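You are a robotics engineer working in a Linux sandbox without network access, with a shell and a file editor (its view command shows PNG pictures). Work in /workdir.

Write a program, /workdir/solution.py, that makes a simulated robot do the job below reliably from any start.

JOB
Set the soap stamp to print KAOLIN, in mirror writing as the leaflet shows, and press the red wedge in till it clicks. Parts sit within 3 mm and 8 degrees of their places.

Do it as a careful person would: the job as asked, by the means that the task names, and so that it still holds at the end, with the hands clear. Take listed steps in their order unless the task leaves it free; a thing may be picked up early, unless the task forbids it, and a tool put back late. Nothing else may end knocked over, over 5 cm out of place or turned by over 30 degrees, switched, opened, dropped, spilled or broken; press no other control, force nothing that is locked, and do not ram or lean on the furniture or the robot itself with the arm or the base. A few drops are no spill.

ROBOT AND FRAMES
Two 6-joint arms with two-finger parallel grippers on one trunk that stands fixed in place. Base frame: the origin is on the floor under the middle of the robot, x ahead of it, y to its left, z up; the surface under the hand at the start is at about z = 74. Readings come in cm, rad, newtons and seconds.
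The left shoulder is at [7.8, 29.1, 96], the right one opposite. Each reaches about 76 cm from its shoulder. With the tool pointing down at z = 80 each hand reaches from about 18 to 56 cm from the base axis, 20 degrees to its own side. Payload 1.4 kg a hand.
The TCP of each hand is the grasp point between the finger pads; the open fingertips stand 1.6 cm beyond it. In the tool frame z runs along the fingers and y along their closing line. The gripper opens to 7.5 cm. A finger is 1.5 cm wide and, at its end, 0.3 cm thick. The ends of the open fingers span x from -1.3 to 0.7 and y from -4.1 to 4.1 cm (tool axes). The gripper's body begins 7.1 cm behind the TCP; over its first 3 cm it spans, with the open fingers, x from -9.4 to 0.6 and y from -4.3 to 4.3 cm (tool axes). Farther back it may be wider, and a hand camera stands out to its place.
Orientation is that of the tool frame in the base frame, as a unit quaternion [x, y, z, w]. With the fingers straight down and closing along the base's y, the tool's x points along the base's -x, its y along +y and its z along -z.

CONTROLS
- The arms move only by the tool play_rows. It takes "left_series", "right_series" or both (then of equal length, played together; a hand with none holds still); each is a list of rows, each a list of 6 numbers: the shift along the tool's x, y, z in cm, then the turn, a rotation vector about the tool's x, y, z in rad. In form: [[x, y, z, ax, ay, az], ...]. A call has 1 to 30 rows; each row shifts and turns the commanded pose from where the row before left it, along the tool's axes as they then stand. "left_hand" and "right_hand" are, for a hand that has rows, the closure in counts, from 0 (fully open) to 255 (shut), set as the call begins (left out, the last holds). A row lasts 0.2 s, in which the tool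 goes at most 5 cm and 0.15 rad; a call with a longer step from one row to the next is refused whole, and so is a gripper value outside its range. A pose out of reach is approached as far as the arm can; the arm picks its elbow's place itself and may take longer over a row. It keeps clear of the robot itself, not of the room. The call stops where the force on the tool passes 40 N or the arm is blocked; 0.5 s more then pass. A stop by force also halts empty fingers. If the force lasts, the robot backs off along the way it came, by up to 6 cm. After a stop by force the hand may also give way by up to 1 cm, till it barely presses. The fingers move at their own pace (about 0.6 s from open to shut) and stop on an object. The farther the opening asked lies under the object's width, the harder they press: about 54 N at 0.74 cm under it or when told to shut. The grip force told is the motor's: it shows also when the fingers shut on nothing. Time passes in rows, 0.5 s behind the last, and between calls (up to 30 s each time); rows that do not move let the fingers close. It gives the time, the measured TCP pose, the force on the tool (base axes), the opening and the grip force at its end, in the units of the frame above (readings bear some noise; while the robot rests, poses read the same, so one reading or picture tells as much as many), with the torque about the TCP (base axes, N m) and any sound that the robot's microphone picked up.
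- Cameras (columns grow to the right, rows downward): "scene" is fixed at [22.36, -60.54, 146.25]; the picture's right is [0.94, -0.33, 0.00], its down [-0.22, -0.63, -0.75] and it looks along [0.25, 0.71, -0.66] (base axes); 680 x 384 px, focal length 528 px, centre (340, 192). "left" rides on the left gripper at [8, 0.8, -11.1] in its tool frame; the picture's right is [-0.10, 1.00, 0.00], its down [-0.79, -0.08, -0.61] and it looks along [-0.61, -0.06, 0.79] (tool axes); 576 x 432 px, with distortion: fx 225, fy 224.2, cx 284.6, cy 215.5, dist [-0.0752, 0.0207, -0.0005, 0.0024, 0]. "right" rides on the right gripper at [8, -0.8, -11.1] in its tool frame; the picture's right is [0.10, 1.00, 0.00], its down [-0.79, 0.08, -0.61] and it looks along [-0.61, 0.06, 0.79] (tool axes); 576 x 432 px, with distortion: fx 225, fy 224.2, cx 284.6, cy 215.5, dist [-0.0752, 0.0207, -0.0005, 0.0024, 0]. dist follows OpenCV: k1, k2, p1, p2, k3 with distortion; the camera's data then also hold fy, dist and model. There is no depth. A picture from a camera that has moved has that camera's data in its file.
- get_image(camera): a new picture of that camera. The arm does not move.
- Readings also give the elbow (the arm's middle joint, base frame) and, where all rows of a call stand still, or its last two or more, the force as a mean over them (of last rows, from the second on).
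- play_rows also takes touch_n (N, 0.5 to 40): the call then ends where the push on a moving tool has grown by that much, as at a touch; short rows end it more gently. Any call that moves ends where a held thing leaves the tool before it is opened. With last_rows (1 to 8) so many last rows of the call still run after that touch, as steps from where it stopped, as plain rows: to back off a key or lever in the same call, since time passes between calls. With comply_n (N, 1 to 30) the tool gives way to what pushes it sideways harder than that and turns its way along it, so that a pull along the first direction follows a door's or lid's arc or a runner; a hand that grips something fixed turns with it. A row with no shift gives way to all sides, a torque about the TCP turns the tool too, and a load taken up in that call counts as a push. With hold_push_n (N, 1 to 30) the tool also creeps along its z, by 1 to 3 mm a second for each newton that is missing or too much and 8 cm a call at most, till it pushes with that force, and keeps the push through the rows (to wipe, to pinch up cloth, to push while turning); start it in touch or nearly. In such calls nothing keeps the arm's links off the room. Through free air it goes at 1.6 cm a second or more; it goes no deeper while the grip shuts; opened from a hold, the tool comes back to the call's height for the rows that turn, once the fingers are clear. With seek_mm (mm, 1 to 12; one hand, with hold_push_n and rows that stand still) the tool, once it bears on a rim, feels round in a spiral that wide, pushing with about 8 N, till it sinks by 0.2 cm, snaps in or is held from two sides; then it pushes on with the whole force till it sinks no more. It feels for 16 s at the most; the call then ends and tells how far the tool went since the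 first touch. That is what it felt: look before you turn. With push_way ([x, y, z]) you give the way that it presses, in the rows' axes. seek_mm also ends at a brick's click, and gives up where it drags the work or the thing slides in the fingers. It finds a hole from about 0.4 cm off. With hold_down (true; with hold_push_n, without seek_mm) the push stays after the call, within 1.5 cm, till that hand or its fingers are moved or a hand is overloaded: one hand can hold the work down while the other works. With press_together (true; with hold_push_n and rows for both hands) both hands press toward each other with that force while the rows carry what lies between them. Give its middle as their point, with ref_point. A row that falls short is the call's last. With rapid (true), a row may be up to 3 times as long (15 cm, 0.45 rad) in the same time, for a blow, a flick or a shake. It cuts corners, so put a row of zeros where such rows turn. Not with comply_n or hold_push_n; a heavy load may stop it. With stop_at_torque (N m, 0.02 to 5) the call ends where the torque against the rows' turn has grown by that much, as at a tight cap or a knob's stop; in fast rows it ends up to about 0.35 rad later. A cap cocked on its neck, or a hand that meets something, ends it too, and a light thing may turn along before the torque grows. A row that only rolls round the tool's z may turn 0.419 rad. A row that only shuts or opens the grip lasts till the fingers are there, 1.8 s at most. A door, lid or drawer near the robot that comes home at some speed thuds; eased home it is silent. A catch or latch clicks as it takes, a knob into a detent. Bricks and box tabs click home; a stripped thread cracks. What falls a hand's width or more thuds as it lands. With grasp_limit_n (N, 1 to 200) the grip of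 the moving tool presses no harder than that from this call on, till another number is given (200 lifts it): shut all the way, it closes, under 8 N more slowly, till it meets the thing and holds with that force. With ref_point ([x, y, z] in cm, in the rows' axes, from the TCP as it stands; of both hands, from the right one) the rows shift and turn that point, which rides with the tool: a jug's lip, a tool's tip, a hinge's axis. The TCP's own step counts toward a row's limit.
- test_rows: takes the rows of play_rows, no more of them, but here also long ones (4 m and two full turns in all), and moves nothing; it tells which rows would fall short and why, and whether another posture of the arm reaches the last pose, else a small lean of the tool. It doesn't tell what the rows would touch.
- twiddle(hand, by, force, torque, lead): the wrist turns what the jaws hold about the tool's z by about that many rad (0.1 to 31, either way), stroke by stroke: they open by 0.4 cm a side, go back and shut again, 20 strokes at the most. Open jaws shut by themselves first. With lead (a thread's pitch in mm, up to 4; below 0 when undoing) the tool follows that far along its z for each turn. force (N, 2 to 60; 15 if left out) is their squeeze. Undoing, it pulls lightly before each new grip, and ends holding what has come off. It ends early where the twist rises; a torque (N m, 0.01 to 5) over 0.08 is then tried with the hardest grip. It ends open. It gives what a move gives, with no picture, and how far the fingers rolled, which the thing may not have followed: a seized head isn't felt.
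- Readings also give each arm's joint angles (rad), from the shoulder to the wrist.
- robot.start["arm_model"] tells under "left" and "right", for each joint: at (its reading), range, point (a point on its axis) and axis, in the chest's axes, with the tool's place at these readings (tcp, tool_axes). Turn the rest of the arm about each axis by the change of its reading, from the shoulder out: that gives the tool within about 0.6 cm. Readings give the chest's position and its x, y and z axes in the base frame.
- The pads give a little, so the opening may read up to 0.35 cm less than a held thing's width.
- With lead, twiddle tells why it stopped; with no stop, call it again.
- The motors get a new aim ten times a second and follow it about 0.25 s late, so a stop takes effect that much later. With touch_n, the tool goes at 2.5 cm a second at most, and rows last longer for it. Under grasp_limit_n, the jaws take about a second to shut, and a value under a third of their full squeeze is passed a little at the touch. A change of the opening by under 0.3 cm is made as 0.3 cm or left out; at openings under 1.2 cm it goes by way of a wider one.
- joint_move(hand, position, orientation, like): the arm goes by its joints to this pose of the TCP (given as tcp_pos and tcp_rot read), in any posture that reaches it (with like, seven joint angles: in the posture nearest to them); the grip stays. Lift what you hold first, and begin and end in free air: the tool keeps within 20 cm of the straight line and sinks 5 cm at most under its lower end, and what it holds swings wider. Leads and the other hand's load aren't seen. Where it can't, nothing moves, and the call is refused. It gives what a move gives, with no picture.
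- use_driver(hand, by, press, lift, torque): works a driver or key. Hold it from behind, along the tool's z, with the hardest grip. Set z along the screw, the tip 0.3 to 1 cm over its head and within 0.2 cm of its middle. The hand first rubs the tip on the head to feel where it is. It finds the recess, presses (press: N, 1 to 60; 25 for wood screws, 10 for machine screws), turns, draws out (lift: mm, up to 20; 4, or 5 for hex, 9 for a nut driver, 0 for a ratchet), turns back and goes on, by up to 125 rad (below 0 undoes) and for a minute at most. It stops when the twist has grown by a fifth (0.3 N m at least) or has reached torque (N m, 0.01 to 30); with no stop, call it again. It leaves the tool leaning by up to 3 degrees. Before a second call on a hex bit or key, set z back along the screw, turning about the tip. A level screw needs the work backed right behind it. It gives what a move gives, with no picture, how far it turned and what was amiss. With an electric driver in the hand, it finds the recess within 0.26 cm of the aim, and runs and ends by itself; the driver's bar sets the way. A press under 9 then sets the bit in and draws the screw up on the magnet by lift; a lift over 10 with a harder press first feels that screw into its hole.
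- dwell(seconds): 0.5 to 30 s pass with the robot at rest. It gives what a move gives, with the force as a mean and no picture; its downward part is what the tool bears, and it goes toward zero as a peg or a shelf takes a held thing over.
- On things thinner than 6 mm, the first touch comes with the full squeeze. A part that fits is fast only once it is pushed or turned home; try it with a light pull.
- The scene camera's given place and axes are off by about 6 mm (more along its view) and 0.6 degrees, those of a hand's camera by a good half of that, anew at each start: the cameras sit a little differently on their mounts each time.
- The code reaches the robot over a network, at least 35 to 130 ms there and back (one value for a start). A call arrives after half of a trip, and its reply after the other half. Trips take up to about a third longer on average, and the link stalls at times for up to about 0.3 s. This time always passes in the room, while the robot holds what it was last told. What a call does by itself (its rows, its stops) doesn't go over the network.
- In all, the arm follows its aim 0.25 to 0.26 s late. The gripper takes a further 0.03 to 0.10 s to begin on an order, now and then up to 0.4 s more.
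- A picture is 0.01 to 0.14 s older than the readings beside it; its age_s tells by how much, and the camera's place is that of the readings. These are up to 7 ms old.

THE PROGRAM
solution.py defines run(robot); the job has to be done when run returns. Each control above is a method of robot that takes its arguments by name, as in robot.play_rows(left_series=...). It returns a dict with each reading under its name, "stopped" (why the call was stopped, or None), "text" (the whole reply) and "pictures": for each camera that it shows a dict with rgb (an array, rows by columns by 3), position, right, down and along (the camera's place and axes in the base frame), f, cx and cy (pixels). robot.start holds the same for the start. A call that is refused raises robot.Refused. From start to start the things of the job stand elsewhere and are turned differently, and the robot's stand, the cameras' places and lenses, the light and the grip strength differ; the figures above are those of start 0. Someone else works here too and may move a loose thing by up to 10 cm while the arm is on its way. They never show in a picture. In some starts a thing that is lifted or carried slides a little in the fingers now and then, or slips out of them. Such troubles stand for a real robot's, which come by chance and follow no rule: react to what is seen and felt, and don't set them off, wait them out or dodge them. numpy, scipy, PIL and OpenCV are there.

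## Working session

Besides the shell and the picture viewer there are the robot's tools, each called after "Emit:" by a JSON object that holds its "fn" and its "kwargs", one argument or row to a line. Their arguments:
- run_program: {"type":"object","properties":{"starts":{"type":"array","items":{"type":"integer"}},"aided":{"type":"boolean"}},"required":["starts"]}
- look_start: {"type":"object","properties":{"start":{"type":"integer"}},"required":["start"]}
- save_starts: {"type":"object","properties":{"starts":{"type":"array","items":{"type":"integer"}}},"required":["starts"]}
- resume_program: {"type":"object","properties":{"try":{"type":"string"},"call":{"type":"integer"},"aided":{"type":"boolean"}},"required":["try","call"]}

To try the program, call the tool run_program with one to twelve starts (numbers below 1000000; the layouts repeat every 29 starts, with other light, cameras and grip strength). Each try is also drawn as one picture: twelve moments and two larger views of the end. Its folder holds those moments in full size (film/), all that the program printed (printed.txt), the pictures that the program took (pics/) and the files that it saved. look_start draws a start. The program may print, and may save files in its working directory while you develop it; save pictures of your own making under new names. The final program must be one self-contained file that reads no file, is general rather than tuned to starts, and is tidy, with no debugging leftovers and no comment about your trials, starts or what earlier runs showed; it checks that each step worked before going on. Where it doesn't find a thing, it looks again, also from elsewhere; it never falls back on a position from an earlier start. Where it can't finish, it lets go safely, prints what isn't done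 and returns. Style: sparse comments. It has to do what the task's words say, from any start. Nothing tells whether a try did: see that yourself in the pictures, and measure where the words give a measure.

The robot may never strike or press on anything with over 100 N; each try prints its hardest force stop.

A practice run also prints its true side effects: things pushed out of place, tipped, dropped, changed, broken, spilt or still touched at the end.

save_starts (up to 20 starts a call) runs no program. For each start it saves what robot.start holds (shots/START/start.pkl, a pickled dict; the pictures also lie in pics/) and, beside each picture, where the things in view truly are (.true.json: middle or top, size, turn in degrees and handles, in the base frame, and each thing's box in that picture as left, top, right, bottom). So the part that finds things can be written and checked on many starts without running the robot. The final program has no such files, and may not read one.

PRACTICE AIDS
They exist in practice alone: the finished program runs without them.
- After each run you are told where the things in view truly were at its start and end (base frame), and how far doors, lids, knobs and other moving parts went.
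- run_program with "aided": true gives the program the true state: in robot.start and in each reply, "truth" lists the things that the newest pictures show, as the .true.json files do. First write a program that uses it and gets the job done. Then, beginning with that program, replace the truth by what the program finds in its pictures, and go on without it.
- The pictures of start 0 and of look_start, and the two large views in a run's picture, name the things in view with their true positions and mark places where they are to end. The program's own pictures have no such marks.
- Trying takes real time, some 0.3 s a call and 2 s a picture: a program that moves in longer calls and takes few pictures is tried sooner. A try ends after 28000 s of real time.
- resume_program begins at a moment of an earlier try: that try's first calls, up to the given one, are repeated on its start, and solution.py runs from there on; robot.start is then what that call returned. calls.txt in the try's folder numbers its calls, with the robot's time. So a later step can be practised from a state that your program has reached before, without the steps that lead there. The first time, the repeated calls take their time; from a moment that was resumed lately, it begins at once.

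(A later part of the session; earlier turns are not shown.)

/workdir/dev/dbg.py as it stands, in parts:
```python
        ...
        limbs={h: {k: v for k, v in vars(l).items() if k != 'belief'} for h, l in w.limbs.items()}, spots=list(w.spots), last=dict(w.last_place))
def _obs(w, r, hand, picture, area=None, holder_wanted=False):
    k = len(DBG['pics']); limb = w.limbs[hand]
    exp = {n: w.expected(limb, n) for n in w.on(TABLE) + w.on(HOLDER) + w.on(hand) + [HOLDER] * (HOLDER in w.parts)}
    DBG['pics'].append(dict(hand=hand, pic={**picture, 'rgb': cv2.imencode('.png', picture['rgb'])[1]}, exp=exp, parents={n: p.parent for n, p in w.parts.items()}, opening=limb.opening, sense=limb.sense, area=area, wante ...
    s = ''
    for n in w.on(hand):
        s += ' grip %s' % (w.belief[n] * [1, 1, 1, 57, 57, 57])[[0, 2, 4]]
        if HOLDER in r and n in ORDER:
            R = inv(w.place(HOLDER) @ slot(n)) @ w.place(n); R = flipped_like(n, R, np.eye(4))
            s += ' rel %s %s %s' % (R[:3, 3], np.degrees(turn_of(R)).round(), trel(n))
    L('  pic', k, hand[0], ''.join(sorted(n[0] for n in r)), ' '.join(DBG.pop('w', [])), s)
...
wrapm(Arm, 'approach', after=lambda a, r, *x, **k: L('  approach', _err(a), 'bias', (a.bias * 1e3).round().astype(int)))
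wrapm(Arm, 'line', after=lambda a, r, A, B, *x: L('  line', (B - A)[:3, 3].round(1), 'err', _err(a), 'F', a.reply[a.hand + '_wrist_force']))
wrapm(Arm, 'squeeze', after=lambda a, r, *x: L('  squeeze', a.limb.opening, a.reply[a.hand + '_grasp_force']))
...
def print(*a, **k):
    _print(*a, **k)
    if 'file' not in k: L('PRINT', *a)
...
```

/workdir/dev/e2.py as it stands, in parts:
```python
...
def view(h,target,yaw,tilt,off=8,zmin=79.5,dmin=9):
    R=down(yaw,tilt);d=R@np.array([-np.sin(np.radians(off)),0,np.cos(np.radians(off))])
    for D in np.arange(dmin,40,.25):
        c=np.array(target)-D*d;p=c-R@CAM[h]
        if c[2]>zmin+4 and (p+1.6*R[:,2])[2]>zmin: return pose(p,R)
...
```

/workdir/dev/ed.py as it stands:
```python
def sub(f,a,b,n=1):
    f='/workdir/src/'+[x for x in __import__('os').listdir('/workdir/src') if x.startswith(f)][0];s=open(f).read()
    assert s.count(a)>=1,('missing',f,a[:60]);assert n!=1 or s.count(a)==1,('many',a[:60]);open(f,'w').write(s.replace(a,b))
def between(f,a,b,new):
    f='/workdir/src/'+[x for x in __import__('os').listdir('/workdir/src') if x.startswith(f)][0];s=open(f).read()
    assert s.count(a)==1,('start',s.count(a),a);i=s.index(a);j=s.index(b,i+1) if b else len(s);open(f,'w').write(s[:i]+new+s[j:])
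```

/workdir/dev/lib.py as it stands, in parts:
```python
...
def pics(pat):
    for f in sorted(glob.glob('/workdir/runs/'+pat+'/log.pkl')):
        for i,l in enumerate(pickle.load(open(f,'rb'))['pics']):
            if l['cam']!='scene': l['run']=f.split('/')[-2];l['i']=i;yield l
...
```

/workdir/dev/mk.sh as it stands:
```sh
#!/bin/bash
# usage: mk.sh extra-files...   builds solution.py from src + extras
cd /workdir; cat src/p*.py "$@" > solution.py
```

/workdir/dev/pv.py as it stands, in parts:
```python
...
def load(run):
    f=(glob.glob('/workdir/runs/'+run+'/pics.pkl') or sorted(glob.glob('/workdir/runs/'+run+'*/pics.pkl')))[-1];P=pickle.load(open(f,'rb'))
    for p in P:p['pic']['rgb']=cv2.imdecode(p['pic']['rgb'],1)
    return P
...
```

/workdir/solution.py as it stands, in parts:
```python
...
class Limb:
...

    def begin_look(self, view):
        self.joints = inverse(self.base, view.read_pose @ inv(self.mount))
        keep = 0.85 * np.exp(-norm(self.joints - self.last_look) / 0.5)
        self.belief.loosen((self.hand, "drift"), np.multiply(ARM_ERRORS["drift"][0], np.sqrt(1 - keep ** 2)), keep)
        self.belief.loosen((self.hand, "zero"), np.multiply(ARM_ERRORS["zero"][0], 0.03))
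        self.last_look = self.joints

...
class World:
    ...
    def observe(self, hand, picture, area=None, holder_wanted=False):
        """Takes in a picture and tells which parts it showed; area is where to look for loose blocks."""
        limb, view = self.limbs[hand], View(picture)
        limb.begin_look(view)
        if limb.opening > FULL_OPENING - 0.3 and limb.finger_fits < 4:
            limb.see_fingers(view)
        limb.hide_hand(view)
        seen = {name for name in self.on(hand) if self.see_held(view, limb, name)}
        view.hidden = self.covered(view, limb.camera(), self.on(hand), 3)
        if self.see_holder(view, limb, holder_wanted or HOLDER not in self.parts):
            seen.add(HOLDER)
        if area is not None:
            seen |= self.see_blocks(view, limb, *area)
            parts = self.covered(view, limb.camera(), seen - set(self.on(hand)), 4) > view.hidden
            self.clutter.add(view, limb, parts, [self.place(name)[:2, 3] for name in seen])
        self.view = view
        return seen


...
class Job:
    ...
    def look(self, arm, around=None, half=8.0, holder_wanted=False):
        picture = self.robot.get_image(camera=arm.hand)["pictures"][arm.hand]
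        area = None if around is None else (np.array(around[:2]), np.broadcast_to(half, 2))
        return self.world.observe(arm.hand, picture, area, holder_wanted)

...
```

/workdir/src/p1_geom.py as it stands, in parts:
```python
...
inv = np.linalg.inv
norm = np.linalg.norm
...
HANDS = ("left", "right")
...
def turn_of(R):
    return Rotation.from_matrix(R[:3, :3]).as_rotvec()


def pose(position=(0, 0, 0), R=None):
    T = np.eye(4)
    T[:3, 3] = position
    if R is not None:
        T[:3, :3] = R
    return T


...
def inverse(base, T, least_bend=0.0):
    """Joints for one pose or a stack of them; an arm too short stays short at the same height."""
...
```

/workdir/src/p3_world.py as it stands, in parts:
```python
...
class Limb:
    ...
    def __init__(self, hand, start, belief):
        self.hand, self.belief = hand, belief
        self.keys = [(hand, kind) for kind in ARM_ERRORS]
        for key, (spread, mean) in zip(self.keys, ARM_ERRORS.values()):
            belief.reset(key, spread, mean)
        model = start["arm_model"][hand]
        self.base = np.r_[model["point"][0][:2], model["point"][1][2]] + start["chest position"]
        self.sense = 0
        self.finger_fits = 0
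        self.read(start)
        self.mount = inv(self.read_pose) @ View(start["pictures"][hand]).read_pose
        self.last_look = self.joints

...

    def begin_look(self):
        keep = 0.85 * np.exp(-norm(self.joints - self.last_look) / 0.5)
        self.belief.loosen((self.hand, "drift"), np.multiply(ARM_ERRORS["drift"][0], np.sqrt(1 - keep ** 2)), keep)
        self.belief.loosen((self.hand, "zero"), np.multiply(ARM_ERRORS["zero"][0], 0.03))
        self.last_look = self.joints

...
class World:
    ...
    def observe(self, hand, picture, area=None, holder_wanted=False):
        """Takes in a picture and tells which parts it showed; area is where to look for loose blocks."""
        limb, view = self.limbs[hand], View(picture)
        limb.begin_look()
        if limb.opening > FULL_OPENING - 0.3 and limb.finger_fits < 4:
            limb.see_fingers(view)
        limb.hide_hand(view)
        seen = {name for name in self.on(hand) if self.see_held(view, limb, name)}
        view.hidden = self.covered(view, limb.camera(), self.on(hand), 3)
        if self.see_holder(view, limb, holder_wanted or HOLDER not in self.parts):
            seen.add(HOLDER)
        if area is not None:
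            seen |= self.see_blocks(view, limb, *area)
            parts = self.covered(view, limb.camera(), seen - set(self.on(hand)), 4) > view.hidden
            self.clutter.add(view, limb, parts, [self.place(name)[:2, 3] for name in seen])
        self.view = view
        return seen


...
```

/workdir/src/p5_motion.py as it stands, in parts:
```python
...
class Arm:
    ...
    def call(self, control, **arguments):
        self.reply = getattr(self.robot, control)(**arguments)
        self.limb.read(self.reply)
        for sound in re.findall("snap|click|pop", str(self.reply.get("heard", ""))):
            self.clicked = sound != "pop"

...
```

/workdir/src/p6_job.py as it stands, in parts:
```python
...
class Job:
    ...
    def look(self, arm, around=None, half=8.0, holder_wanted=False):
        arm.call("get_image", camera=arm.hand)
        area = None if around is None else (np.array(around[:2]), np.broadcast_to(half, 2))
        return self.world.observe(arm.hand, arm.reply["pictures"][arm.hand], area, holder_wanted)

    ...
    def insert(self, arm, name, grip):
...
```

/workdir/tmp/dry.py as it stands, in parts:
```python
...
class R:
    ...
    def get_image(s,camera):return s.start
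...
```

```bash
cd /workdir; awk '/PLAN K/{f=1} f' runs/033_start27/log.txt | cut -c1-210 | head -48;  awk '/PLAN N/{f=1} f' runs/033_start16/log.txt | cut -c1-210 | head -24; dev/mk.sh dev/dbg.py
```

```text
  350 PLAN K call 162 stage [40.  0.] up 1.0>1.0 left tilt 50 merit 9.1 at [69.3   9.62] q [-0.39  1.47  0.45  0.45 -0.44 -0.33]
  359   approach [-0.26  0.08 -0.46] bias [  1 -19  19 -22  -9  -4]
  359   pic 50 l   
  359   track K True 
  364   approach [-0.15  0.09 -0.49] bias [  1 -18  11 -17  -9  -2]
  364   pic 51 l   
  364   track K True 
  368   approach [ 0.31 -0.1   1.06] bias [  1  -9   7 -12  -7  -3]
  368   pic 52 l   
  368   track K True 
  373   approach [-0.2   0.16 -0.4 ] bias [  1  -7  -2 -10  -6  -3]
  373   pic 53 l   
  373   track K True 
  378   approach [ 0.09 -0.05  0.15] bias [  1 -12  11 -17  -6  -2]
  378   pic 54 l   
  378   track K True 
  380   line [ 0.  0. -2.] err [ 0.27 -0.11  0.57] F [-0.2, -0.6, 2.0]
  380 PRINT Setback: the fingers met something over the K
  382   line [0. 0. 3.] err [ 0.16 -0.   -0.06] F [-0.6, 0.1, -2.0]
  382 PLAN K call 176 stage [43.  6.] up 1.0>1.0 left tilt 50 merit 9.1 at [69.33  9.62] q [-0.39  1.47  0.45  0.45 -0.44 -0.32]
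  388   approach [0.06 0.02 0.14] bias [  0 -14  16 -20  -6  -1]
  388   pic 55 l   
  388   track K True 
  393   approach [ 0.11 -0.1   0.42] bias [ 1 -3  1 -9 -6 -1]
  393   pic 56 l   
  393   track K True 
  397   approach [ 0.15 -0.1   0.22] bias [  1  -7  10 -11  -8  -3]
  397   pic 57 l   
  397   track K True 
  402   approach [-0.26  0.08 -0.47] bias [  1  -8   7 -14  -8  -2]
  402   pic 58 l   
  402   track K True 
  406   approach [-0.15  0.07 -0.23] bias [  1  -9   6 -16  -6  -4]
  406   pic 59 l   
  406   track K True 
  409   line [ 0.  0. -2.] err [-0.2   0.06 -0.33] F [-0.3, 0.2, 1.6]
  411   squeeze 1.33 18.9
  414   line [0. 0. 5.] err [-0.5   0.2  -1.68] F [1.8, -1.0, -1.6]
  423   approach [-0.37  0.05 -0.31] bias [  6 -10  -5  -7   2   1]
  423   pic 60 l Kh K:0.08 h:0.19  grip [-0.12 -0.03 -1.39] rel [ 2.55 13.99  2.16] [ 1.  1. 70.] TRUE [ 2.28 14.26  2.  ] yaw 70 tilt 0
  423 PRINT Setback: the K has slid in the fingers
  429   approach [0.1  0.01 0.01] bias [  6 -10  -5  -3   5   4]
  429   pic 61 l K K:0.08  grip [-0.09 -0.03 -2.54]
  432   TEXT 198 play_rows ['stopped in row 11 (left hand): the held thing left the tool; the commanded pose is now the measured one']
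  432 PRINT Setback: the left arm stopped: stopped in row 11 (left hand): the held thing left the tool; the commanded pose is now the measured one
  436  inspect [40.8   2.23] (30,)
  445   approach [0.23 0.05 0.23] bias [-1 -5 -6  2 -6 -7]
  445   pic 62 l h h:0.10 
   52 PLAN N call 22 stage [43.  3.] up 1.0>1.0 left tilt 50 merit 8.5 at [67.44  1.3 ] q [-0.44  1.35  0.7   0.16 -0.07 -0.06]
   63   approach [-0.11  0.3  -0.2 ] bias [ -4   6 -14   2  -5  -2]
   63   pic 10 l   
   63   track N True 
   68   approach [-0.26  0.15 -0.38] bias [ -4  10 -26   5  -5  -4]
   68   pic 11 l   
   68   track N True 
   72   approach [ 0.1  -0.01  0.02] bias [ -4   7 -22   5  -3  -3]
   72   pic 12 l   
   72   track N True 
   75   line [ 0.  0. -2.] err [-0.18 -0.04 -0.74] F [2.1, -0.7, 1.1]
   77   squeeze 2.34 17.4
   80   line [0. 0. 5.] err [-0.06  0.11 -0.55] F [2.0, -0.7, -1.9]
   88   approach [ 0.05 -0.15 -0.44] bias [ -4  -2 -19  13  -7  -2]
   88   pic 13 l N N:0.11! N:0.11  grip [-0.08  0.03 -3.27]
   88 PRINT Setback: the N has slid in the fingers
   94   approach [-0.09 -0.09 -0.01] bias [ -2  -2 -18  10  -7  -2]
   94   pic 14 l N N:0.11  grip [-0.09  0.03 -3.67]
   98   approach [0.17 0.06 0.03] bias [ -4  -1 -20  16  -7  -5]
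  100   line [ 0.   0.  -1.7] err [-0.15  0.36  0.63] F [-1.7, 1.9, 4.7]
  104   line [0. 0. 5.] err [0.12 0.17 0.3 ] F [-0.5, -0.2, -1.0]
  104 PLAN N call 43 straight right tilt 20 merit 6.0 at [42.62  2.95] q [ 0.73  0.89  1.38  0.46 -0.16 -0.3 ]
  119   approach [-0.15 -0.06 -0.25] bias [-2 -4  0 -3 -5 -3]
  119   pic 15 r KLN  
```

Emit:
{"fn": "run_program", "kwargs": {
  "starts": [48,41,17,18,21,22],
  "aided": true
}}

```text
start 48: the program ran to its end; ended at 14 s after 6 calls; force stops 0; side effects: none; picture: runs/034_start48/film.png
truly, at the start (base frame, cm): stamp holder middle [58.6, 1.6, 75.8], turned 121.0 degrees; letter n block middle [48.2, 18.1, 75.2], turned 149.0 degrees; letter i block middle [47.1, 7.0, 75.2], turned 168.0 degrees; letter l block middle [55.9, 24.6, 75.2], turned 150.0 degrees; letter o block middle [40.2, 17.4, 75.2], turned -25.0 degrees; letter a block middle [47.2, 22.1, 75.2], turned -168.0 degrees; letter k block middle [51.8, 14.0, 75.2], turned 76.0 degrees; lock wedge middle [51.9, -9.9, 75.0], turned -144.0 degrees; letter t block middle [43.3, 25.0, 75.2], turned -90.0 degrees; letter e block middle [49.8, 2.0, 75.2], turned -90.0 degrees; mould tube middle [53.3, -16.0, 80.0], turned -90.0 degrees; battery pack middle [47.3, 43.0, 76.2], turned -90.0 degrees; silicone end plug middle [47.8, -25.0, 75.0], turned -90.0 degrees; kaolin dose jar middle [56.3, 41.5, 76.7], turned -90.0 degrees; clamp knob middle [47.3, 50.5, 75.0], turned -90.0 degrees; stand post middle [47.3, 57.5, 82.8], turned -90.0 degrees
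truly, at the end (base frame, cm): stamp holder middle [58.6, 1.6, 75.8], turned 121.0 degrees; letter n block middle [48.2, 18.1, 75.2], turned 149.0 degrees; letter i block middle [47.1, 7.0, 75.2], turned 168.0 degrees; letter l block middle [55.9, 24.6, 75.2], turned 150.0 degrees; letter o block middle [40.2, 17.4, 75.2], turned -25.0 degrees; letter a block middle [47.2, 22.1, 75.2], turned -168.0 degrees; letter k block middle [51.8, 14.0, 75.2], turned 76.0 degrees; lock wedge middle [51.9, -9.9, 75.0], turned -144.0 degrees; letter t block middle [43.3, 25.0, 75.2], turned -90.0 degrees; battery pack middle [47.3, 43.0, 76.2], turned -90.0 degrees; silicone end plug middle [47.8, -25.0, 75.0], turned -90.0 degrees; letter e block middle [49.8, 2.0, 75.2], turned -90.0 degrees; column mould base middle [54.8, -40.0, 82.5], turned -90.0 degrees; kaolin dose jar middle [56.3, 41.5, 76.7], turned -90.0 degrees; clamp knob middle [47.3, 50.5, 75.0], turned -90.0 degrees; stand post middle [47.3, 57.5, 82.8], turned -90.0 degrees
Traceback (most recent call last):
  File "solution.py", line 2231, in run
    _run(Spy(robot))
    ~~~~^^^^^^^^^^^^
  File "solution.py", line 2146, in run
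    Job(robot).run()
    ~~~~~~~~~~~~~~^^
  File "solution.py", line 2131, in run
    self.survey()
    ~~~~~~~~~~~^^
  File "solution.py", line 1789, in survey
    self.look(arm, *WORK_AREA, True)
    ~~~~~~~~~^^^^^^^^^^^^^^^^^^^^^^^
  File "solution.py", line 1754, in look
    arm.call("get_image", camera=arm.hand)
    ~~~~~~~~^^^^^^^^^^^^^^^^^^^^^^^^^^^^^^
  File "solution.py", line 1632, in call
    self.limb.read(self.reply)
    ~~~~~~~~~~~~~~^^^^^^^^^^^^
  File "solution.py", line 803, in read
    self.read_pose = pose(reply[f"{self.hand}_tcp_pos"],
                          ~~~~~^^^^^^^^^^^^^^^^^^^^^^^^
KeyError: 'left_tcp_pos'

calls 6 pics 2 time 14.3 cpu 1

start 41: the program ran to its end; ended at 15 s after 6 calls; force stops 0; side effects: none; picture: runs/034_start41/film.png
truly, at the start (base frame, cm): stamp holder middle [62.8, 2.1, 75.8], turned -98.0 degrees; letter n block middle [52.2, 13.3, 75.2], turned -121.0 degrees; letter i block middle [48.2, 16.7, 75.2], turned 84.0 degrees; letter l block middle [55.9, 33.1, 75.2], turned 89.0 degrees; letter o block middle [36.5, 15.8, 75.2], turned -133.0 degrees; letter a block middle [57.6, 13.5, 75.2], turned -119.0 degrees; letter k block middle [46.2, 26.5, 75.2], turned 36.0 degrees; lock wedge middle [39.1, 28.0, 75.0], turned -78.0 degrees; letter t block middle [48.3, 30.0, 75.2], turned -90.0 degrees; mould tube middle [58.3, -11.0, 80.0], turned -90.0 degrees; letter e block middle [54.8, 7.0, 75.2], turned -90.0 degrees; silicone end plug middle [52.8, -20.0, 75.0], turned -90.0 degrees; battery pack middle [52.3, 48.0, 76.2], turned -90.0 degrees; flower screen middle [61.8, -20.0, 75.1], turned -90.0 degrees
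truly, at the end (base frame, cm): stamp holder middle [62.8, 2.1, 75.8], turned -98.0 degrees; letter n block middle [52.2, 13.3, 75.2], turned -121.0 degrees; letter i block middle [48.2, 16.7, 75.2], turned 84.0 degrees; letter l block middle [55.9, 33.1, 75.2], turned 89.0 degrees; letter o block middle [36.5, 15.8, 75.2], turned -133.0 degrees; letter a block middle [57.6, 13.5, 75.2], turned -119.0 degrees; letter k block middle [46.2, 26.5, 75.2], turned 36.0 degrees; lock wedge middle [39.1, 28.0, 75.0], turned -78.0 degrees; letter t block middle [48.3, 30.0, 75.2], turned -90.0 degrees; letter e block middle [54.8, 7.0, 75.2], turned -90.0 degrees; battery pack middle [52.3, 48.0, 76.2], turned -90.0 degrees; column mould base middle [59.8, -35.0, 82.5], turned -90.0 degrees; silicone end plug middle [52.8, -20.0, 75.0], turned -90.0 degrees; kaolin dose jar middle [61.3, 46.5, 76.7], turned -90.0 degrees; clamp knob middle [52.3, 55.5, 75.0], turned -90.0 degrees
Traceback (most recent call last):
  File "solution.py", line 2231, in run
    _run(Spy(robot))
    ~~~~^^^^^^^^^^^^
  File "solution.py", line 2146, in run
    Job(robot).run()
    ~~~~~~~~~~~~~~^^
  File "solution.py", line 2131, in run
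    self.survey()
    ~~~~~~~~~~~^^
  File "solution.py", line 1789, in survey
    self.look(arm, *WORK_AREA, True)
    ~~~~~~~~~^^^^^^^^^^^^^^^^^^^^^^^
  File "solution.py", line 1754, in look
    arm.call("get_image", camera=arm.hand)
    ~~~~~~~~^^^^^^^^^^^^^^^^^^^^^^^^^^^^^^
  File "solution.py", line 1632, in call
    self.limb.read(self.reply)
    ~~~~~~~~~~~~~~^^^^^^^^^^^^
  File "solution.py", line 803, in read
    self.read_pose = pose(reply[f"{self.hand}_tcp_pos"],
                          ~~~~~^^^^^^^^^^^^^^^^^^^^^^^^
KeyError: 'left_tcp_pos'

calls 6 pics 2 time 14.8 cpu 1

start 17: the program ran to its end; ended at 11 s after 6 calls; force stops 0; side effects: none; picture: runs/034_start17/film.png
truly, at the start (base frame, cm): stamp holder middle [35.4, -12.7, 75.8], turned 27.0 degrees; letter n block middle [29.9, 16.4, 75.2], turned -6.0 degrees; letter i block middle [38.5, 5.0, 75.2], turned 69.0 degrees; letter l block middle [43.5, -2.7, 75.2], turned 179.0 degrees; letter o block middle [54.7, 9.3, 75.2], turned 177.0 degrees; letter a block middle [46.1, 1.7, 75.2], turned -31.0 degrees; letter k block middle [58.6, 1.7, 75.2], turned -143.0 degrees; lock wedge middle [54.3, 1.5, 75.0], turned -58.0 degrees; stand post middle [47.3, 47.5, 82.8], turned -90.0 degrees; clamp knob middle [47.3, 40.5, 75.0], turned -90.0 degrees; battery pack middle [47.3, 33.0, 76.2], turned -90.0 degrees; mould tube middle [53.3, -26.0, 80.0], turned -90.0 degrees; letter e block middle [49.8, -8.0, 75.2], turned -90.0 degrees; silicone end plug middle [47.8, -35.0, 75.0], turned -90.0 degrees; holder arm middle [55.3, 43.3, 74.7], turned 180.0 degrees; kaolin dose jar middle [56.3, 31.5, 76.7], turned -90.0 degrees
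truly, at the end (base frame, cm): stamp holder middle [35.4, -12.7, 75.8], turned 27.0 degrees; letter n block middle [29.9, 16.4, 75.2], turned -6.0 degrees; letter i block middle [38.5, 5.0, 75.2], turned 69.0 degrees; letter l block middle [43.5, -2.7, 75.2], turned 179.0 degrees; letter o block middle [54.7, 9.3, 75.2], turned 177.0 degrees; letter a block middle [46.1, 1.7, 75.2], turned -31.0 degrees; letter k block middle [58.6, 1.7, 75.2], turned -143.0 degrees; lock wedge middle [54.3, 1.5, 75.0], turned -58.0 degrees; letter t block middle [43.3, 15.0, 75.2], turned -90.0 degrees; battery pack middle [47.3, 33.0, 76.2], turned -90.0 degrees; clamp knob middle [47.3, 40.5, 75.0], turned -90.0 degrees; silicone end plug middle [47.8, -35.0, 75.0], turned -90.0 degrees; stand post middle [47.3, 47.5, 82.8], turned -90.0 degrees; kaolin dose jar middle [56.3, 31.5, 76.7], turned -90.0 degrees; mould tube middle [53.3, -26.0, 80.0], turned -90.0 degrees; column mould base middle [54.8, -50.0, 82.5], turned -90.0 degrees
Traceback (most recent call last):
  File "solution.py", line 2231, in run
    _run(Spy(robot))
    ~~~~^^^^^^^^^^^^
  File "solution.py", line 2146, in run
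    Job(robot).run()
    ~~~~~~~~~~~~~~^^
  File "solution.py", line 2131, in run
    self.survey()
    ~~~~~~~~~~~^^
  File "solution.py", line 1789, in survey
    self.look(arm, *WORK_AREA, True)
    ~~~~~~~~~^^^^^^^^^^^^^^^^^^^^^^^
  File "solution.py", line 1754, in look
    arm.call("get_image", camera=arm.hand)
    ~~~~~~~~^^^^^^^^^^^^^^^^^^^^^^^^^^^^^^
  File "solution.py", line 1632, in call
    self.limb.read(self.reply)
    ~~~~~~~~~~~~~~^^^^^^^^^^^^
  File "solution.py", line 803, in read
    self.read_pose = pose(reply[f"{self.hand}_tcp_pos"],
                          ~~~~~^^^^^^^^^^^^^^^^^^^^^^^^
KeyError: 'left_tcp_pos'

calls 6 pics 2 time 11.0 cpu 0

start 18: the program ran to its end; ended at 14 s after 6 calls; force stops 0; side effects: none; picture: runs/034_start18/film.png
truly, at the start (base frame, cm): stamp holder middle [40.5, 23.5, 75.8], turned 179.0 degrees; letter n block middle [46.6, 11.0, 75.2], turned -134.0 degrees; letter i block middle [31.4, 15.9, 75.2], turned -178.0 degrees; letter l block middle [59.9, 14.6, 75.2], turned 150.0 degrees; letter o block middle [34.6, 29.9, 75.2], turned 87.0 degrees; letter a block middle [52.3, 18.5, 75.2], turned -95.0 degrees; letter k block middle [54.6, -1.5, 75.2], turned 127.0 degrees; lock wedge middle [45.2, 15.8, 75.0], turned -115.0 degrees; letter t block middle [43.3, 30.0, 75.2], turned -90.0 degrees; battery pack middle [47.3, 48.0, 76.2], turned -90.0 degrees; letter e block middle [49.8, 7.0, 75.2], turned -90.0 degrees; mould tube middle [53.3, -11.0, 80.0], turned -90.0 degrees; clamp knob middle [47.3, 55.5, 75.0], turned -90.0 degrees; kaolin dose jar middle [56.3, 46.5, 76.7], turned -90.0 degrees; stand post middle [47.3, 62.5, 82.8], turned -90.0 degrees; silicone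 end plug middle [47.8, -20.0, 75.0], turned -90.0 degrees
truly, at the end (base frame, cm): stamp holder middle [40.5, 23.5, 75.8], turned 179.0 degrees; letter n block middle [46.6, 11.0, 75.2], turned -134.0 degrees; letter i block middle [31.4, 15.9, 75.2], turned -178.0 degrees; letter l block middle [59.9, 14.6, 75.2], turned 150.0 degrees; letter o block middle [34.6, 29.9, 75.2], turned 87.0 degrees; letter a block middle [52.3, 18.5, 75.2], turned -95.0 degrees; letter k block middle [54.6, -1.5, 75.2], turned 127.0 degrees; lock wedge middle [45.2, 15.8, 75.0], turned -115.0 degrees; letter t block middle [43.3, 30.0, 75.2], turned -90.0 degrees; letter e block middle [49.8, 7.0, 75.2], turned -90.0 degrees; battery pack middle [47.3, 48.0, 76.2], turned -90.0 degrees; column mould base middle [54.8, -35.0, 82.5], turned -90.0 degrees; silicone end plug middle [47.8, -20.0, 75.0], turned -90.0 degrees; kaolin dose jar middle [56.3, 46.5, 76.7], turned -90.0 degrees; clamp knob middle [47.3, 55.5, 75.0], turned -90.0 degrees; flower screen middle [56.8, -20.0, 75.1], turned -90.0 degrees
Traceback (most recent call last):
  File "solution.py", line 2231, in run
    _run(Spy(robot))
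    ~~~~^^^^^^^^^^^^
  File "solution.py", line 2146, in run
    Job(robot).run()
    ~~~~~~~~~~~~~~^^
  File "solution.py", line 2131, in run
    self.survey()
    ~~~~~~~~~~~^^
  File "solution.py", line 1789, in survey
    self.look(arm, *WORK_AREA, True)
    ~~~~~~~~~^^^^^^^^^^^^^^^^^^^^^^^
  File "solution.py", line 1754, in look
    arm.call("get_image", camera=arm.hand)
    ~~~~~~~~^^^^^^^^^^^^^^^^^^^^^^^^^^^^^^
  File "solution.py", line 1632, in call
    self.limb.read(self.reply)
    ~~~~~~~~~~~~~~^^^^^^^^^^^^
  File "solution.py", line 803, in read
    self.read_pose = pose(reply[f"{self.hand}_tcp_pos"],
                          ~~~~~^^^^^^^^^^^^^^^^^^^^^^^^
KeyError: 'left_tcp_pos'

calls 6 pics 2 time 14.0 cpu 2

start 21: the program ran to its end; ended at 14 s after 6 calls; force stops 0; side effects: none; picture: runs/034_start21/film.png
truly, at the start (base frame, cm): stamp holder middle [45.8, 11.9, 75.8], turned 106.0 degrees; letter n block middle [35.1, 36.5, 75.2], turned 151.0 degrees; letter i block middle [59.4, 10.4, 75.2], turned -1.0 degrees; letter l block middle [27.6, 28.8, 75.2], turned 115.0 degrees; letter o block middle [31.6, 0.3, 75.2], turned -152.0 degrees; letter a block middle [56.2, 0.5, 75.2], turned -88.0 degrees; letter k block middle [45.4, 2.2, 75.2], turned 136.0 degrees; lock wedge middle [37.0, 21.3, 75.0], turned 150.0 degrees; letter t block middle [43.3, 25.0, 75.2], turned -90.0 degrees; mould tube middle [53.3, -16.0, 80.0], turned -90.0 degrees; silicone end plug middle [47.8, -25.0, 75.0], turned -90.0 degrees; letter e block middle [49.8, 2.0, 75.2], turned -90.0 degrees; battery pack middle [47.3, 43.0, 76.2], turned -90.0 degrees; flower screen middle [56.8, -25.0, 75.1], turned -90.0 degrees; kaolin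 dose jar middle [56.3, 41.5, 76.7], turned -90.0 degrees; pull rod middle [66.3, -26.0, 83.0], turned -90.0 degrees
truly, at the end (base frame, cm): stamp holder middle [45.8, 11.9, 75.8], turned 106.0 degrees; letter n block middle [35.1, 36.5, 75.2], turned 151.0 degrees; letter i block middle [59.4, 10.4, 75.2], turned -1.0 degrees; letter l block middle [27.6, 28.8, 75.2], turned 115.0 degrees; letter o block middle [31.6, 0.3, 75.2], turned -152.0 degrees; letter a block middle [56.2, 0.5, 75.2], turned -88.0 degrees; letter k block middle [45.4, 2.2, 75.2], turned 136.0 degrees; lock wedge middle [37.0, 21.3, 75.0], turned 150.0 degrees; letter t block middle [43.3, 25.0, 75.2], turned -90.0 degrees; battery pack middle [47.3, 43.0, 76.2], turned -90.0 degrees; silicone end plug middle [47.8, -25.0, 75.0], turned -90.0 degrees; column mould base middle [54.8, -40.0, 82.5], turned -90.0 degrees; letter e block middle [49.8, 2.0, 75.2], turned -90.0 degrees; kaolin dose jar middle [56.3, 41.5, 76.7], turned -90.0 degrees; clamp knob middle [47.3, 50.5, 75.0], turned -90.0 degrees; stand post middle [47.3, 57.5, 82.8], turned -90.0 degrees
Traceback (most recent call last):
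  File "solution.py", line 2231, in run
    _run(Spy(robot))
    ~~~~^^^^^^^^^^^^
  File "solution.py", line 2146, in run
    Job(robot).run()
    ~~~~~~~~~~~~~~^^
  File "solution.py", line 2131, in run
    self.survey()
    ~~~~~~~~~~~^^
  File "solution.py", line 1789, in survey
    self.look(arm, *WORK_AREA, True)
    ~~~~~~~~~^^^^^^^^^^^^^^^^^^^^^^^
  File "solution.py", line 1754, in look
    arm.call("get_image", camera=arm.hand)
    ~~~~~~~~^^^^^^^^^^^^^^^^^^^^^^^^^^^^^^
  File "solution.py", line 1632, in call
    self.limb.read(self.reply)
    ~~~~~~~~~~~~~~^^^^^^^^^^^^
  File "solution.py", line 803, in read
    self.read_pose = pose(reply[f"{self.hand}_tcp_pos"],
                          ~~~~~^^^^^^^^^^^^^^^^^^^^^^^^
KeyError: 'left_tcp_pos'

calls 6 pics 2 time 14.2 cpu 2

start 22: the program ran to its end; ended at 14 s after 6 calls; force stops 0; side effects: none; picture: runs/034_start22/film.png
truly, at the start (base frame, cm): stamp holder middle [30.0, 18.9, 75.8], turned 82.0 degrees; letter n block middle [47.0, -4.2, 75.2], turned 126.0 degrees; letter i block middle [59.1, 10.6, 75.2], turned 113.0 degrees; letter l block middle [62.4, 6.3, 75.2], turned -136.0 degrees; letter o block middle [44.4, -11.7, 75.2], turned 75.0 degrees; letter a block middle [45.2, 5.6, 75.2], turned 104.0 degrees; letter k block middle [52.7, -15.1, 75.2], turned 76.0 degrees; lock wedge middle [61.1, 13.9, 75.0], turned -84.0 degrees; letter t block middle [43.3, 15.0, 75.2], turned -90.0 degrees; battery pack middle [47.3, 33.0, 76.2], turned -90.0 degrees; letter e block middle [49.8, -8.0, 75.2], turned -90.0 degrees; clamp knob middle [47.3, 40.5, 75.0], turned -90.0 degrees; kaolin dose jar middle [56.3, 31.5, 76.7], turned -90.0 degrees; stand post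 middle [47.3, 47.5, 82.8], turned -90.0 degrees; mould tube middle [53.3, -26.0, 80.0], turned -90.0 degrees; silicone end plug middle [47.8, -35.0, 75.0], turned -90.0 degrees
truly, at the end (base frame, cm): stamp holder middle [30.0, 18.9, 75.8], turned 82.0 degrees; letter n block middle [47.0, -4.2, 75.2], turned 126.0 degrees; letter i block middle [59.1, 10.6, 75.2], turned 113.0 degrees; letter l block middle [62.4, 6.3, 75.2], turned -136.0 degrees; letter o block middle [44.4, -11.7, 75.2], turned 75.0 degrees; letter a block middle [45.2, 5.6, 75.2], turned 104.0 degrees; letter k block middle [52.7, -15.1, 75.2], turned 76.0 degrees; lock wedge middle [61.1, 13.9, 75.0], turned -84.0 degrees; letter t block middle [43.3, 15.0, 75.2], turned -90.0 degrees; battery pack middle [47.3, 33.0, 76.2], turned -90.0 degrees; clamp knob middle [47.3, 40.5, 75.0], turned -90.0 degrees; silicone end plug middle [47.8, -35.0, 75.0], turned -90.0 degrees; stand post middle [47.3, 47.5, 82.8], turned -90.0 degrees; kaolin dose jar middle [56.3, 31.5, 76.7], turned -90.0 degrees; mould tube middle [53.3, -26.0, 80.0], turned -90.0 degrees; column mould base middle [54.8, -50.0, 82.5], turned -90.0 degrees
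Traceback (most recent call last):
  File "solution.py", line 2231, in run
    _run(Spy(robot))
    ~~~~^^^^^^^^^^^^
  File "solution.py", line 2146, in run
    Job(robot).run()
    ~~~~~~~~~~~~~~^^
  File "solution.py", line 2131, in run
    self.survey()
    ~~~~~~~~~~~^^
  File "solution.py", line 1789, in survey
    self.look(arm, *WORK_AREA, True)
    ~~~~~~~~~^^^^^^^^^^^^^^^^^^^^^^^
  File "solution.py", line 1754, in look
    arm.call("get_image", camera=arm.hand)
    ~~~~~~~~^^^^^^^^^^^^^^^^^^^^^^^^^^^^^^
  File "solution.py", line 1632, in call
    self.limb.read(self.reply)
    ~~~~~~~~~~~~~~^^^^^^^^^^^^
  File "solution.py", line 803, in read
    self.read_pose = pose(reply[f"{self.hand}_tcp_pos"],
                          ~~~~~^^^^^^^^^^^^^^^^^^^^^^^^
KeyError: 'left_tcp_pos'

calls 6 pics 2 time 13.9 cpu 2
```

```bash
cd /workdir; cat > tmp/t.py <<'E'
import sys; sys.path.insert(0,'dev')
from pv import *
np.set_printoptions(precision=3,suppress=True,linewidth=200)
for run in ('033_start12','033_start19','033_start11'):
  P=pickle.load(open('runs/%s/pics.pkl'%run,'rb'))
  for h in HANDS:
    A=[];b=[];an=[]
    for k,p in enumerate(P):
        if p['hand']!=h:continue
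        s=p['snap']['limbs'][h];R=s['read_pose'];C=pose(p['pic']['position'],np.array([p['pic'][a] for a in('right','down','along')]).T)
        A.append(np.c_[np.eye(3),R[:3,:3]]);b.append(C[:3,3]-R[:3,3]);an.append(norm(turn_of(inv(R)@C@inv(s['mount']))))
    A=np.vstack(A);b=np.concatenate(b);x=np.linalg.lstsq(A,b,rcond=None)[0];r=norm((A@x-b).reshape(-1,3),axis=1)
    print(run,h,len(r),x,'res rms %.3f max %.3f'%(np.sqrt((r**2).mean()),r.max()),'ang max %.4f'%max(an))
E
python3 tmp/t.py; cat > tmp/e.py <<'E'
import sys; sys.path.insert(0,'dev')
from ed import *
sub('p6','''        arm.call("get_image", camera=arm.hand)
''','''        picture = self.robot.get_image(camera=arm.hand)["pictures"][arm.hand]
''')
sub('p6','arm.reply["pictures"][arm.hand], area','picture, area')
E
python3 tmp/e.py; dev/mk.sh dev/dbg.py
```

```text
033_start12 left 116 [  0.035  -0.109  -0.023   8.041   0.786 -11.085] res rms 0.031 max 0.076 ang max 0.0029
033_start12 right 5 [ -0.078  -0.107  -0.011   8.005  -0.784 -11.013] res rms 0.025 max 0.035 ang max 0.0031
033_start19 left 85 [  0.121  -0.023  -0.033   8.043   0.789 -11.092] res rms 0.034 max 0.074 ang max 0.0045
033_start19 right 39 [  0.083  -0.071  -0.069   8.038  -0.784 -11.093] res rms 0.033 max 0.084 ang max 0.0039
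033_start11 left 42 [  0.008   0.079  -0.011   8.042   0.789 -11.078] res rms 0.033 max 0.069 ang max 0.0043
033_start11 right 79 [  0.038   0.052  -0.054   8.032  -0.792 -11.095] res rms 0.031 max 0.061 ang max 0.0049
```

Emit:
{"fn": "run_program", "kwargs": {
  "starts": [48],
  "aided": true
}}

```text
start 48: the program ran to its end; ended at 79 s after 35 calls; force stops 0; side effects: none; picture: runs/035_start48/film.png
truly, at the start (base frame, cm): stamp holder middle [58.6, 1.6, 75.8], turned 121.0 degrees; letter n block middle [48.2, 18.1, 75.2], turned 149.0 degrees; letter i block middle [47.1, 7.0, 75.2], turned 168.0 degrees; letter l block middle [55.9, 24.6, 75.2], turned 150.0 degrees; letter o block middle [40.2, 17.4, 75.2], turned -25.0 degrees; letter a block middle [47.2, 22.1, 75.2], turned -168.0 degrees; letter k block middle [51.8, 14.0, 75.2], turned 76.0 degrees; lock wedge middle [51.9, -9.9, 75.0], turned -144.0 degrees; letter t block middle [43.3, 25.0, 75.2], turned -90.0 degrees; letter e block middle [49.8, 2.0, 75.2], turned -90.0 degrees; mould tube middle [53.3, -16.0, 80.0], turned -90.0 degrees; battery pack middle [47.3, 43.0, 76.2], turned -90.0 degrees; silicone end plug middle [47.8, -25.0, 75.0], turned -90.0 degrees; kaolin dose jar middle [56.3, 41.5, 76.7], turned -90.0 degrees; clamp knob middle [47.3, 50.5, 75.0], turned -90.0 degrees; stand post middle [47.3, 57.5, 82.8], turned -90.0 degrees
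truly, at the end (base frame, cm): stamp holder middle [58.3, 1.5, 75.8], turned 124.0 degrees; letter n block middle [48.2, 18.1, 75.2], turned 149.0 degrees; letter i block middle [47.1, 7.0, 75.2], turned 168.0 degrees; letter l block middle [55.9, 24.6, 75.2], turned 150.0 degrees; letter o block middle [40.2, 17.4, 75.2], turned -25.0 degrees; letter a block middle [47.2, 22.1, 75.2], turned -168.0 degrees; letter k block middle [51.8, 14.0, 75.2], turned 76.0 degrees; lock wedge middle [51.9, -9.9, 75.0], turned -144.0 degrees; letter e block middle [49.8, 2.0, 75.2], turned -90.0 degrees; mould tube middle [53.3, -16.0, 80.0], turned -90.0 degrees; soap stamp leaflet middle [77.9, 9.2, 87.3], turned -89.0 degrees; pull rod middle [66.3, -26.0, 83.0], turned -90.0 degrees; letter t block middle [43.3, 25.0, 75.2], turned -90.0 degrees; flower screen middle [56.8, -25.0, 75.1], turned -90.0 degrees; silicone end plug middle [47.8, -25.0, 75.0], turned -90.0 degrees; rod rest middle [66.3, -26.0, 75.7], turned -90.0 degrees
1, in run
    _run(Spy(robot))
    ~~~~^^^^^^^^^^^^
  File "solution.py", line 2146, in run
    Job(robot).run()
    ~~~~~~~~~~~~~~^^
  File "solution.py", line 2133, in run
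    if not self.persist(self.set_part, name):
           ~~~~~~~~~~~~^^^^^^^^^^^^^^^^^^^^^
  File "solution.py", line 2109, in persist
    if step(*arguments):
       ~~~~^^^^^^^^^^^^
  File "solution.py", line 2055, in set_part
    if not self.planner.handy(world.place(HOLDER), TILTS[:5]) and self.move_holder():
                                                                  ~~~~~~~~~~~~~~~~^^
  File "solution.py", line 2030, in move_holder
    arm.line(A, raised(A, CARRY_RISE), load=load)
    ~~~~~~~~^^^^^^^^^^^^^^^^^^^^^^^^^^^^^^^^^^^^^
  File "solution.py", line 2162, in g
    if after: after(self, r, *a, **k)
              ~~~~~^^^^^^^^^^^^^^^^^^
TypeError: <lambda>() got an unexpected keyword argument 'load'

calls 35 pics 13 time 78.7 cpu 13
```

```bash
cd /workdir; cat > tmp/e.py <<'E'
import sys; sys.path.insert(0,'dev')
from ed import *
sub('p3','''    def begin_look(self):
''','''    def begin_look(self, view):
        """A picture tells the pose more finely than the readings do, so these are shifted to agree."""
        seen = view.read_pose @ inv(self.mount)
        self.shift = self.shift + (seen - self.read_pose)[:3, 3]
        self.read_pose, self.joints = seen, inverse(self.base, seen)
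''')
sub('p3','limb.begin_look()','limb.begin_look(view)')
sub('p3','''        self.read_pose = pose(reply[f"{self.hand}_tcp_pos"],
''','''        self.read_pose = pose(self.shift + reply[f"{self.hand}_tcp_pos"],
''')
sub('p3','''        self.sense = 0
        self.finger_fits = 0
''','''        self.sense, self.finger_fits, self.shift = 0, 0, np.zeros(3)
''')
E
python3 tmp/e.py; sed -i "s/lambda a, r, A, B, \*x: L/lambda a, r, A, B, *x, **k: L/" dev/dbg.py; dev/mk.sh dev/dbg.py
```

```text
(no output)
```

Emit:
{"fn": "run_program", "kwargs": {
  "starts": [48],
  "aided": true
}}

```text
start 48: the program ran to its end; ended at 667 s after 295 calls; force stops 0; side effects: none; picture: runs/036_start48/film.png
truly, at the start (base frame, cm): stamp holder middle [58.6, 1.6, 75.8], turned 121.0 degrees; letter n block middle [48.2, 18.1, 75.2], turned 149.0 degrees; letter i block middle [47.1, 7.0, 75.2], turned 168.0 degrees; letter l block middle [55.9, 24.6, 75.2], turned 150.0 degrees; letter o block middle [40.2, 17.4, 75.2], turned -25.0 degrees; letter a block middle [47.2, 22.1, 75.2], turned -168.0 degrees; letter k block middle [51.8, 14.0, 75.2], turned 76.0 degrees; lock wedge middle [51.9, -9.9, 75.0], turned -144.0 degrees; letter t block middle [43.3, 25.0, 75.2], turned -90.0 degrees; letter e block middle [49.8, 2.0, 75.2], turned -90.0 degrees; mould tube middle [53.3, -16.0, 80.0], turned -90.0 degrees; battery pack middle [47.3, 43.0, 76.2], turned -90.0 degrees; silicone end plug middle [47.8, -25.0, 75.0], turned -90.0 degrees; kaolin dose jar middle [56.3, 41.5, 76.7], turned -90.0 degrees; clamp knob middle [47.3, 50.5, 75.0], turned -90.0 degrees; stand post middle [47.3, 57.5, 82.8], turned -90.0 degrees
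truly, at the end (base frame, cm): stamp holder middle [38.5, 0.2, 75.8], turned 121.0 degrees; letter n block middle [40.6, -3.3, 77.9], turned 122.0 degrees; letter i block middle [40.0, -2.3, 77.9], turned 122.0 degrees; letter l block middle [39.4, -1.2, 77.9], turned 122.0 degrees; letter o block middle [38.7, -0.1, 77.9], turned -58.0 degrees; letter a block middle [37.9, 1.2, 77.9], turned 122.0 degrees; letter k block middle [37.2, 2.4, 77.9], turned 122.0 degrees; lock wedge middle [36.4, 3.6, 77.8], turned -59.0 degrees; battery pack middle [47.3, 43.0, 76.2], turned -90.0 degrees; stand post middle [47.3, 57.5, 82.8], turned -90.0 degrees; letter t block middle [43.3, 25.0, 75.2], turned -90.0 degrees; silicone end plug middle [47.8, -25.0, 75.0], turned -90.0 degrees; column mould base middle [54.8, -40.0, 82.5], turned -90.0 degrees; kaolin dose jar middle [56.3, 41.5, 76.7], turned -90.0 degrees; holder arm middle [55.3, 53.3, 74.7], turned -180.0 degrees; mould tube middle [53.3, -16.0, 80.0], turned -90.0 degrees
Setback: the N has moved
Setback: the N isn't where it was
Setback: the wedge isn't where it was
Setback: the wedge isn't where it was
Setback: the wedge has slid in the fingers
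Setback: the wedge isn't where it was
Done: the stamp reads KAOLIN in mirror writing, and the wedge has clicked.
calls 295 pics 81 time 666.7 cpu 47
```

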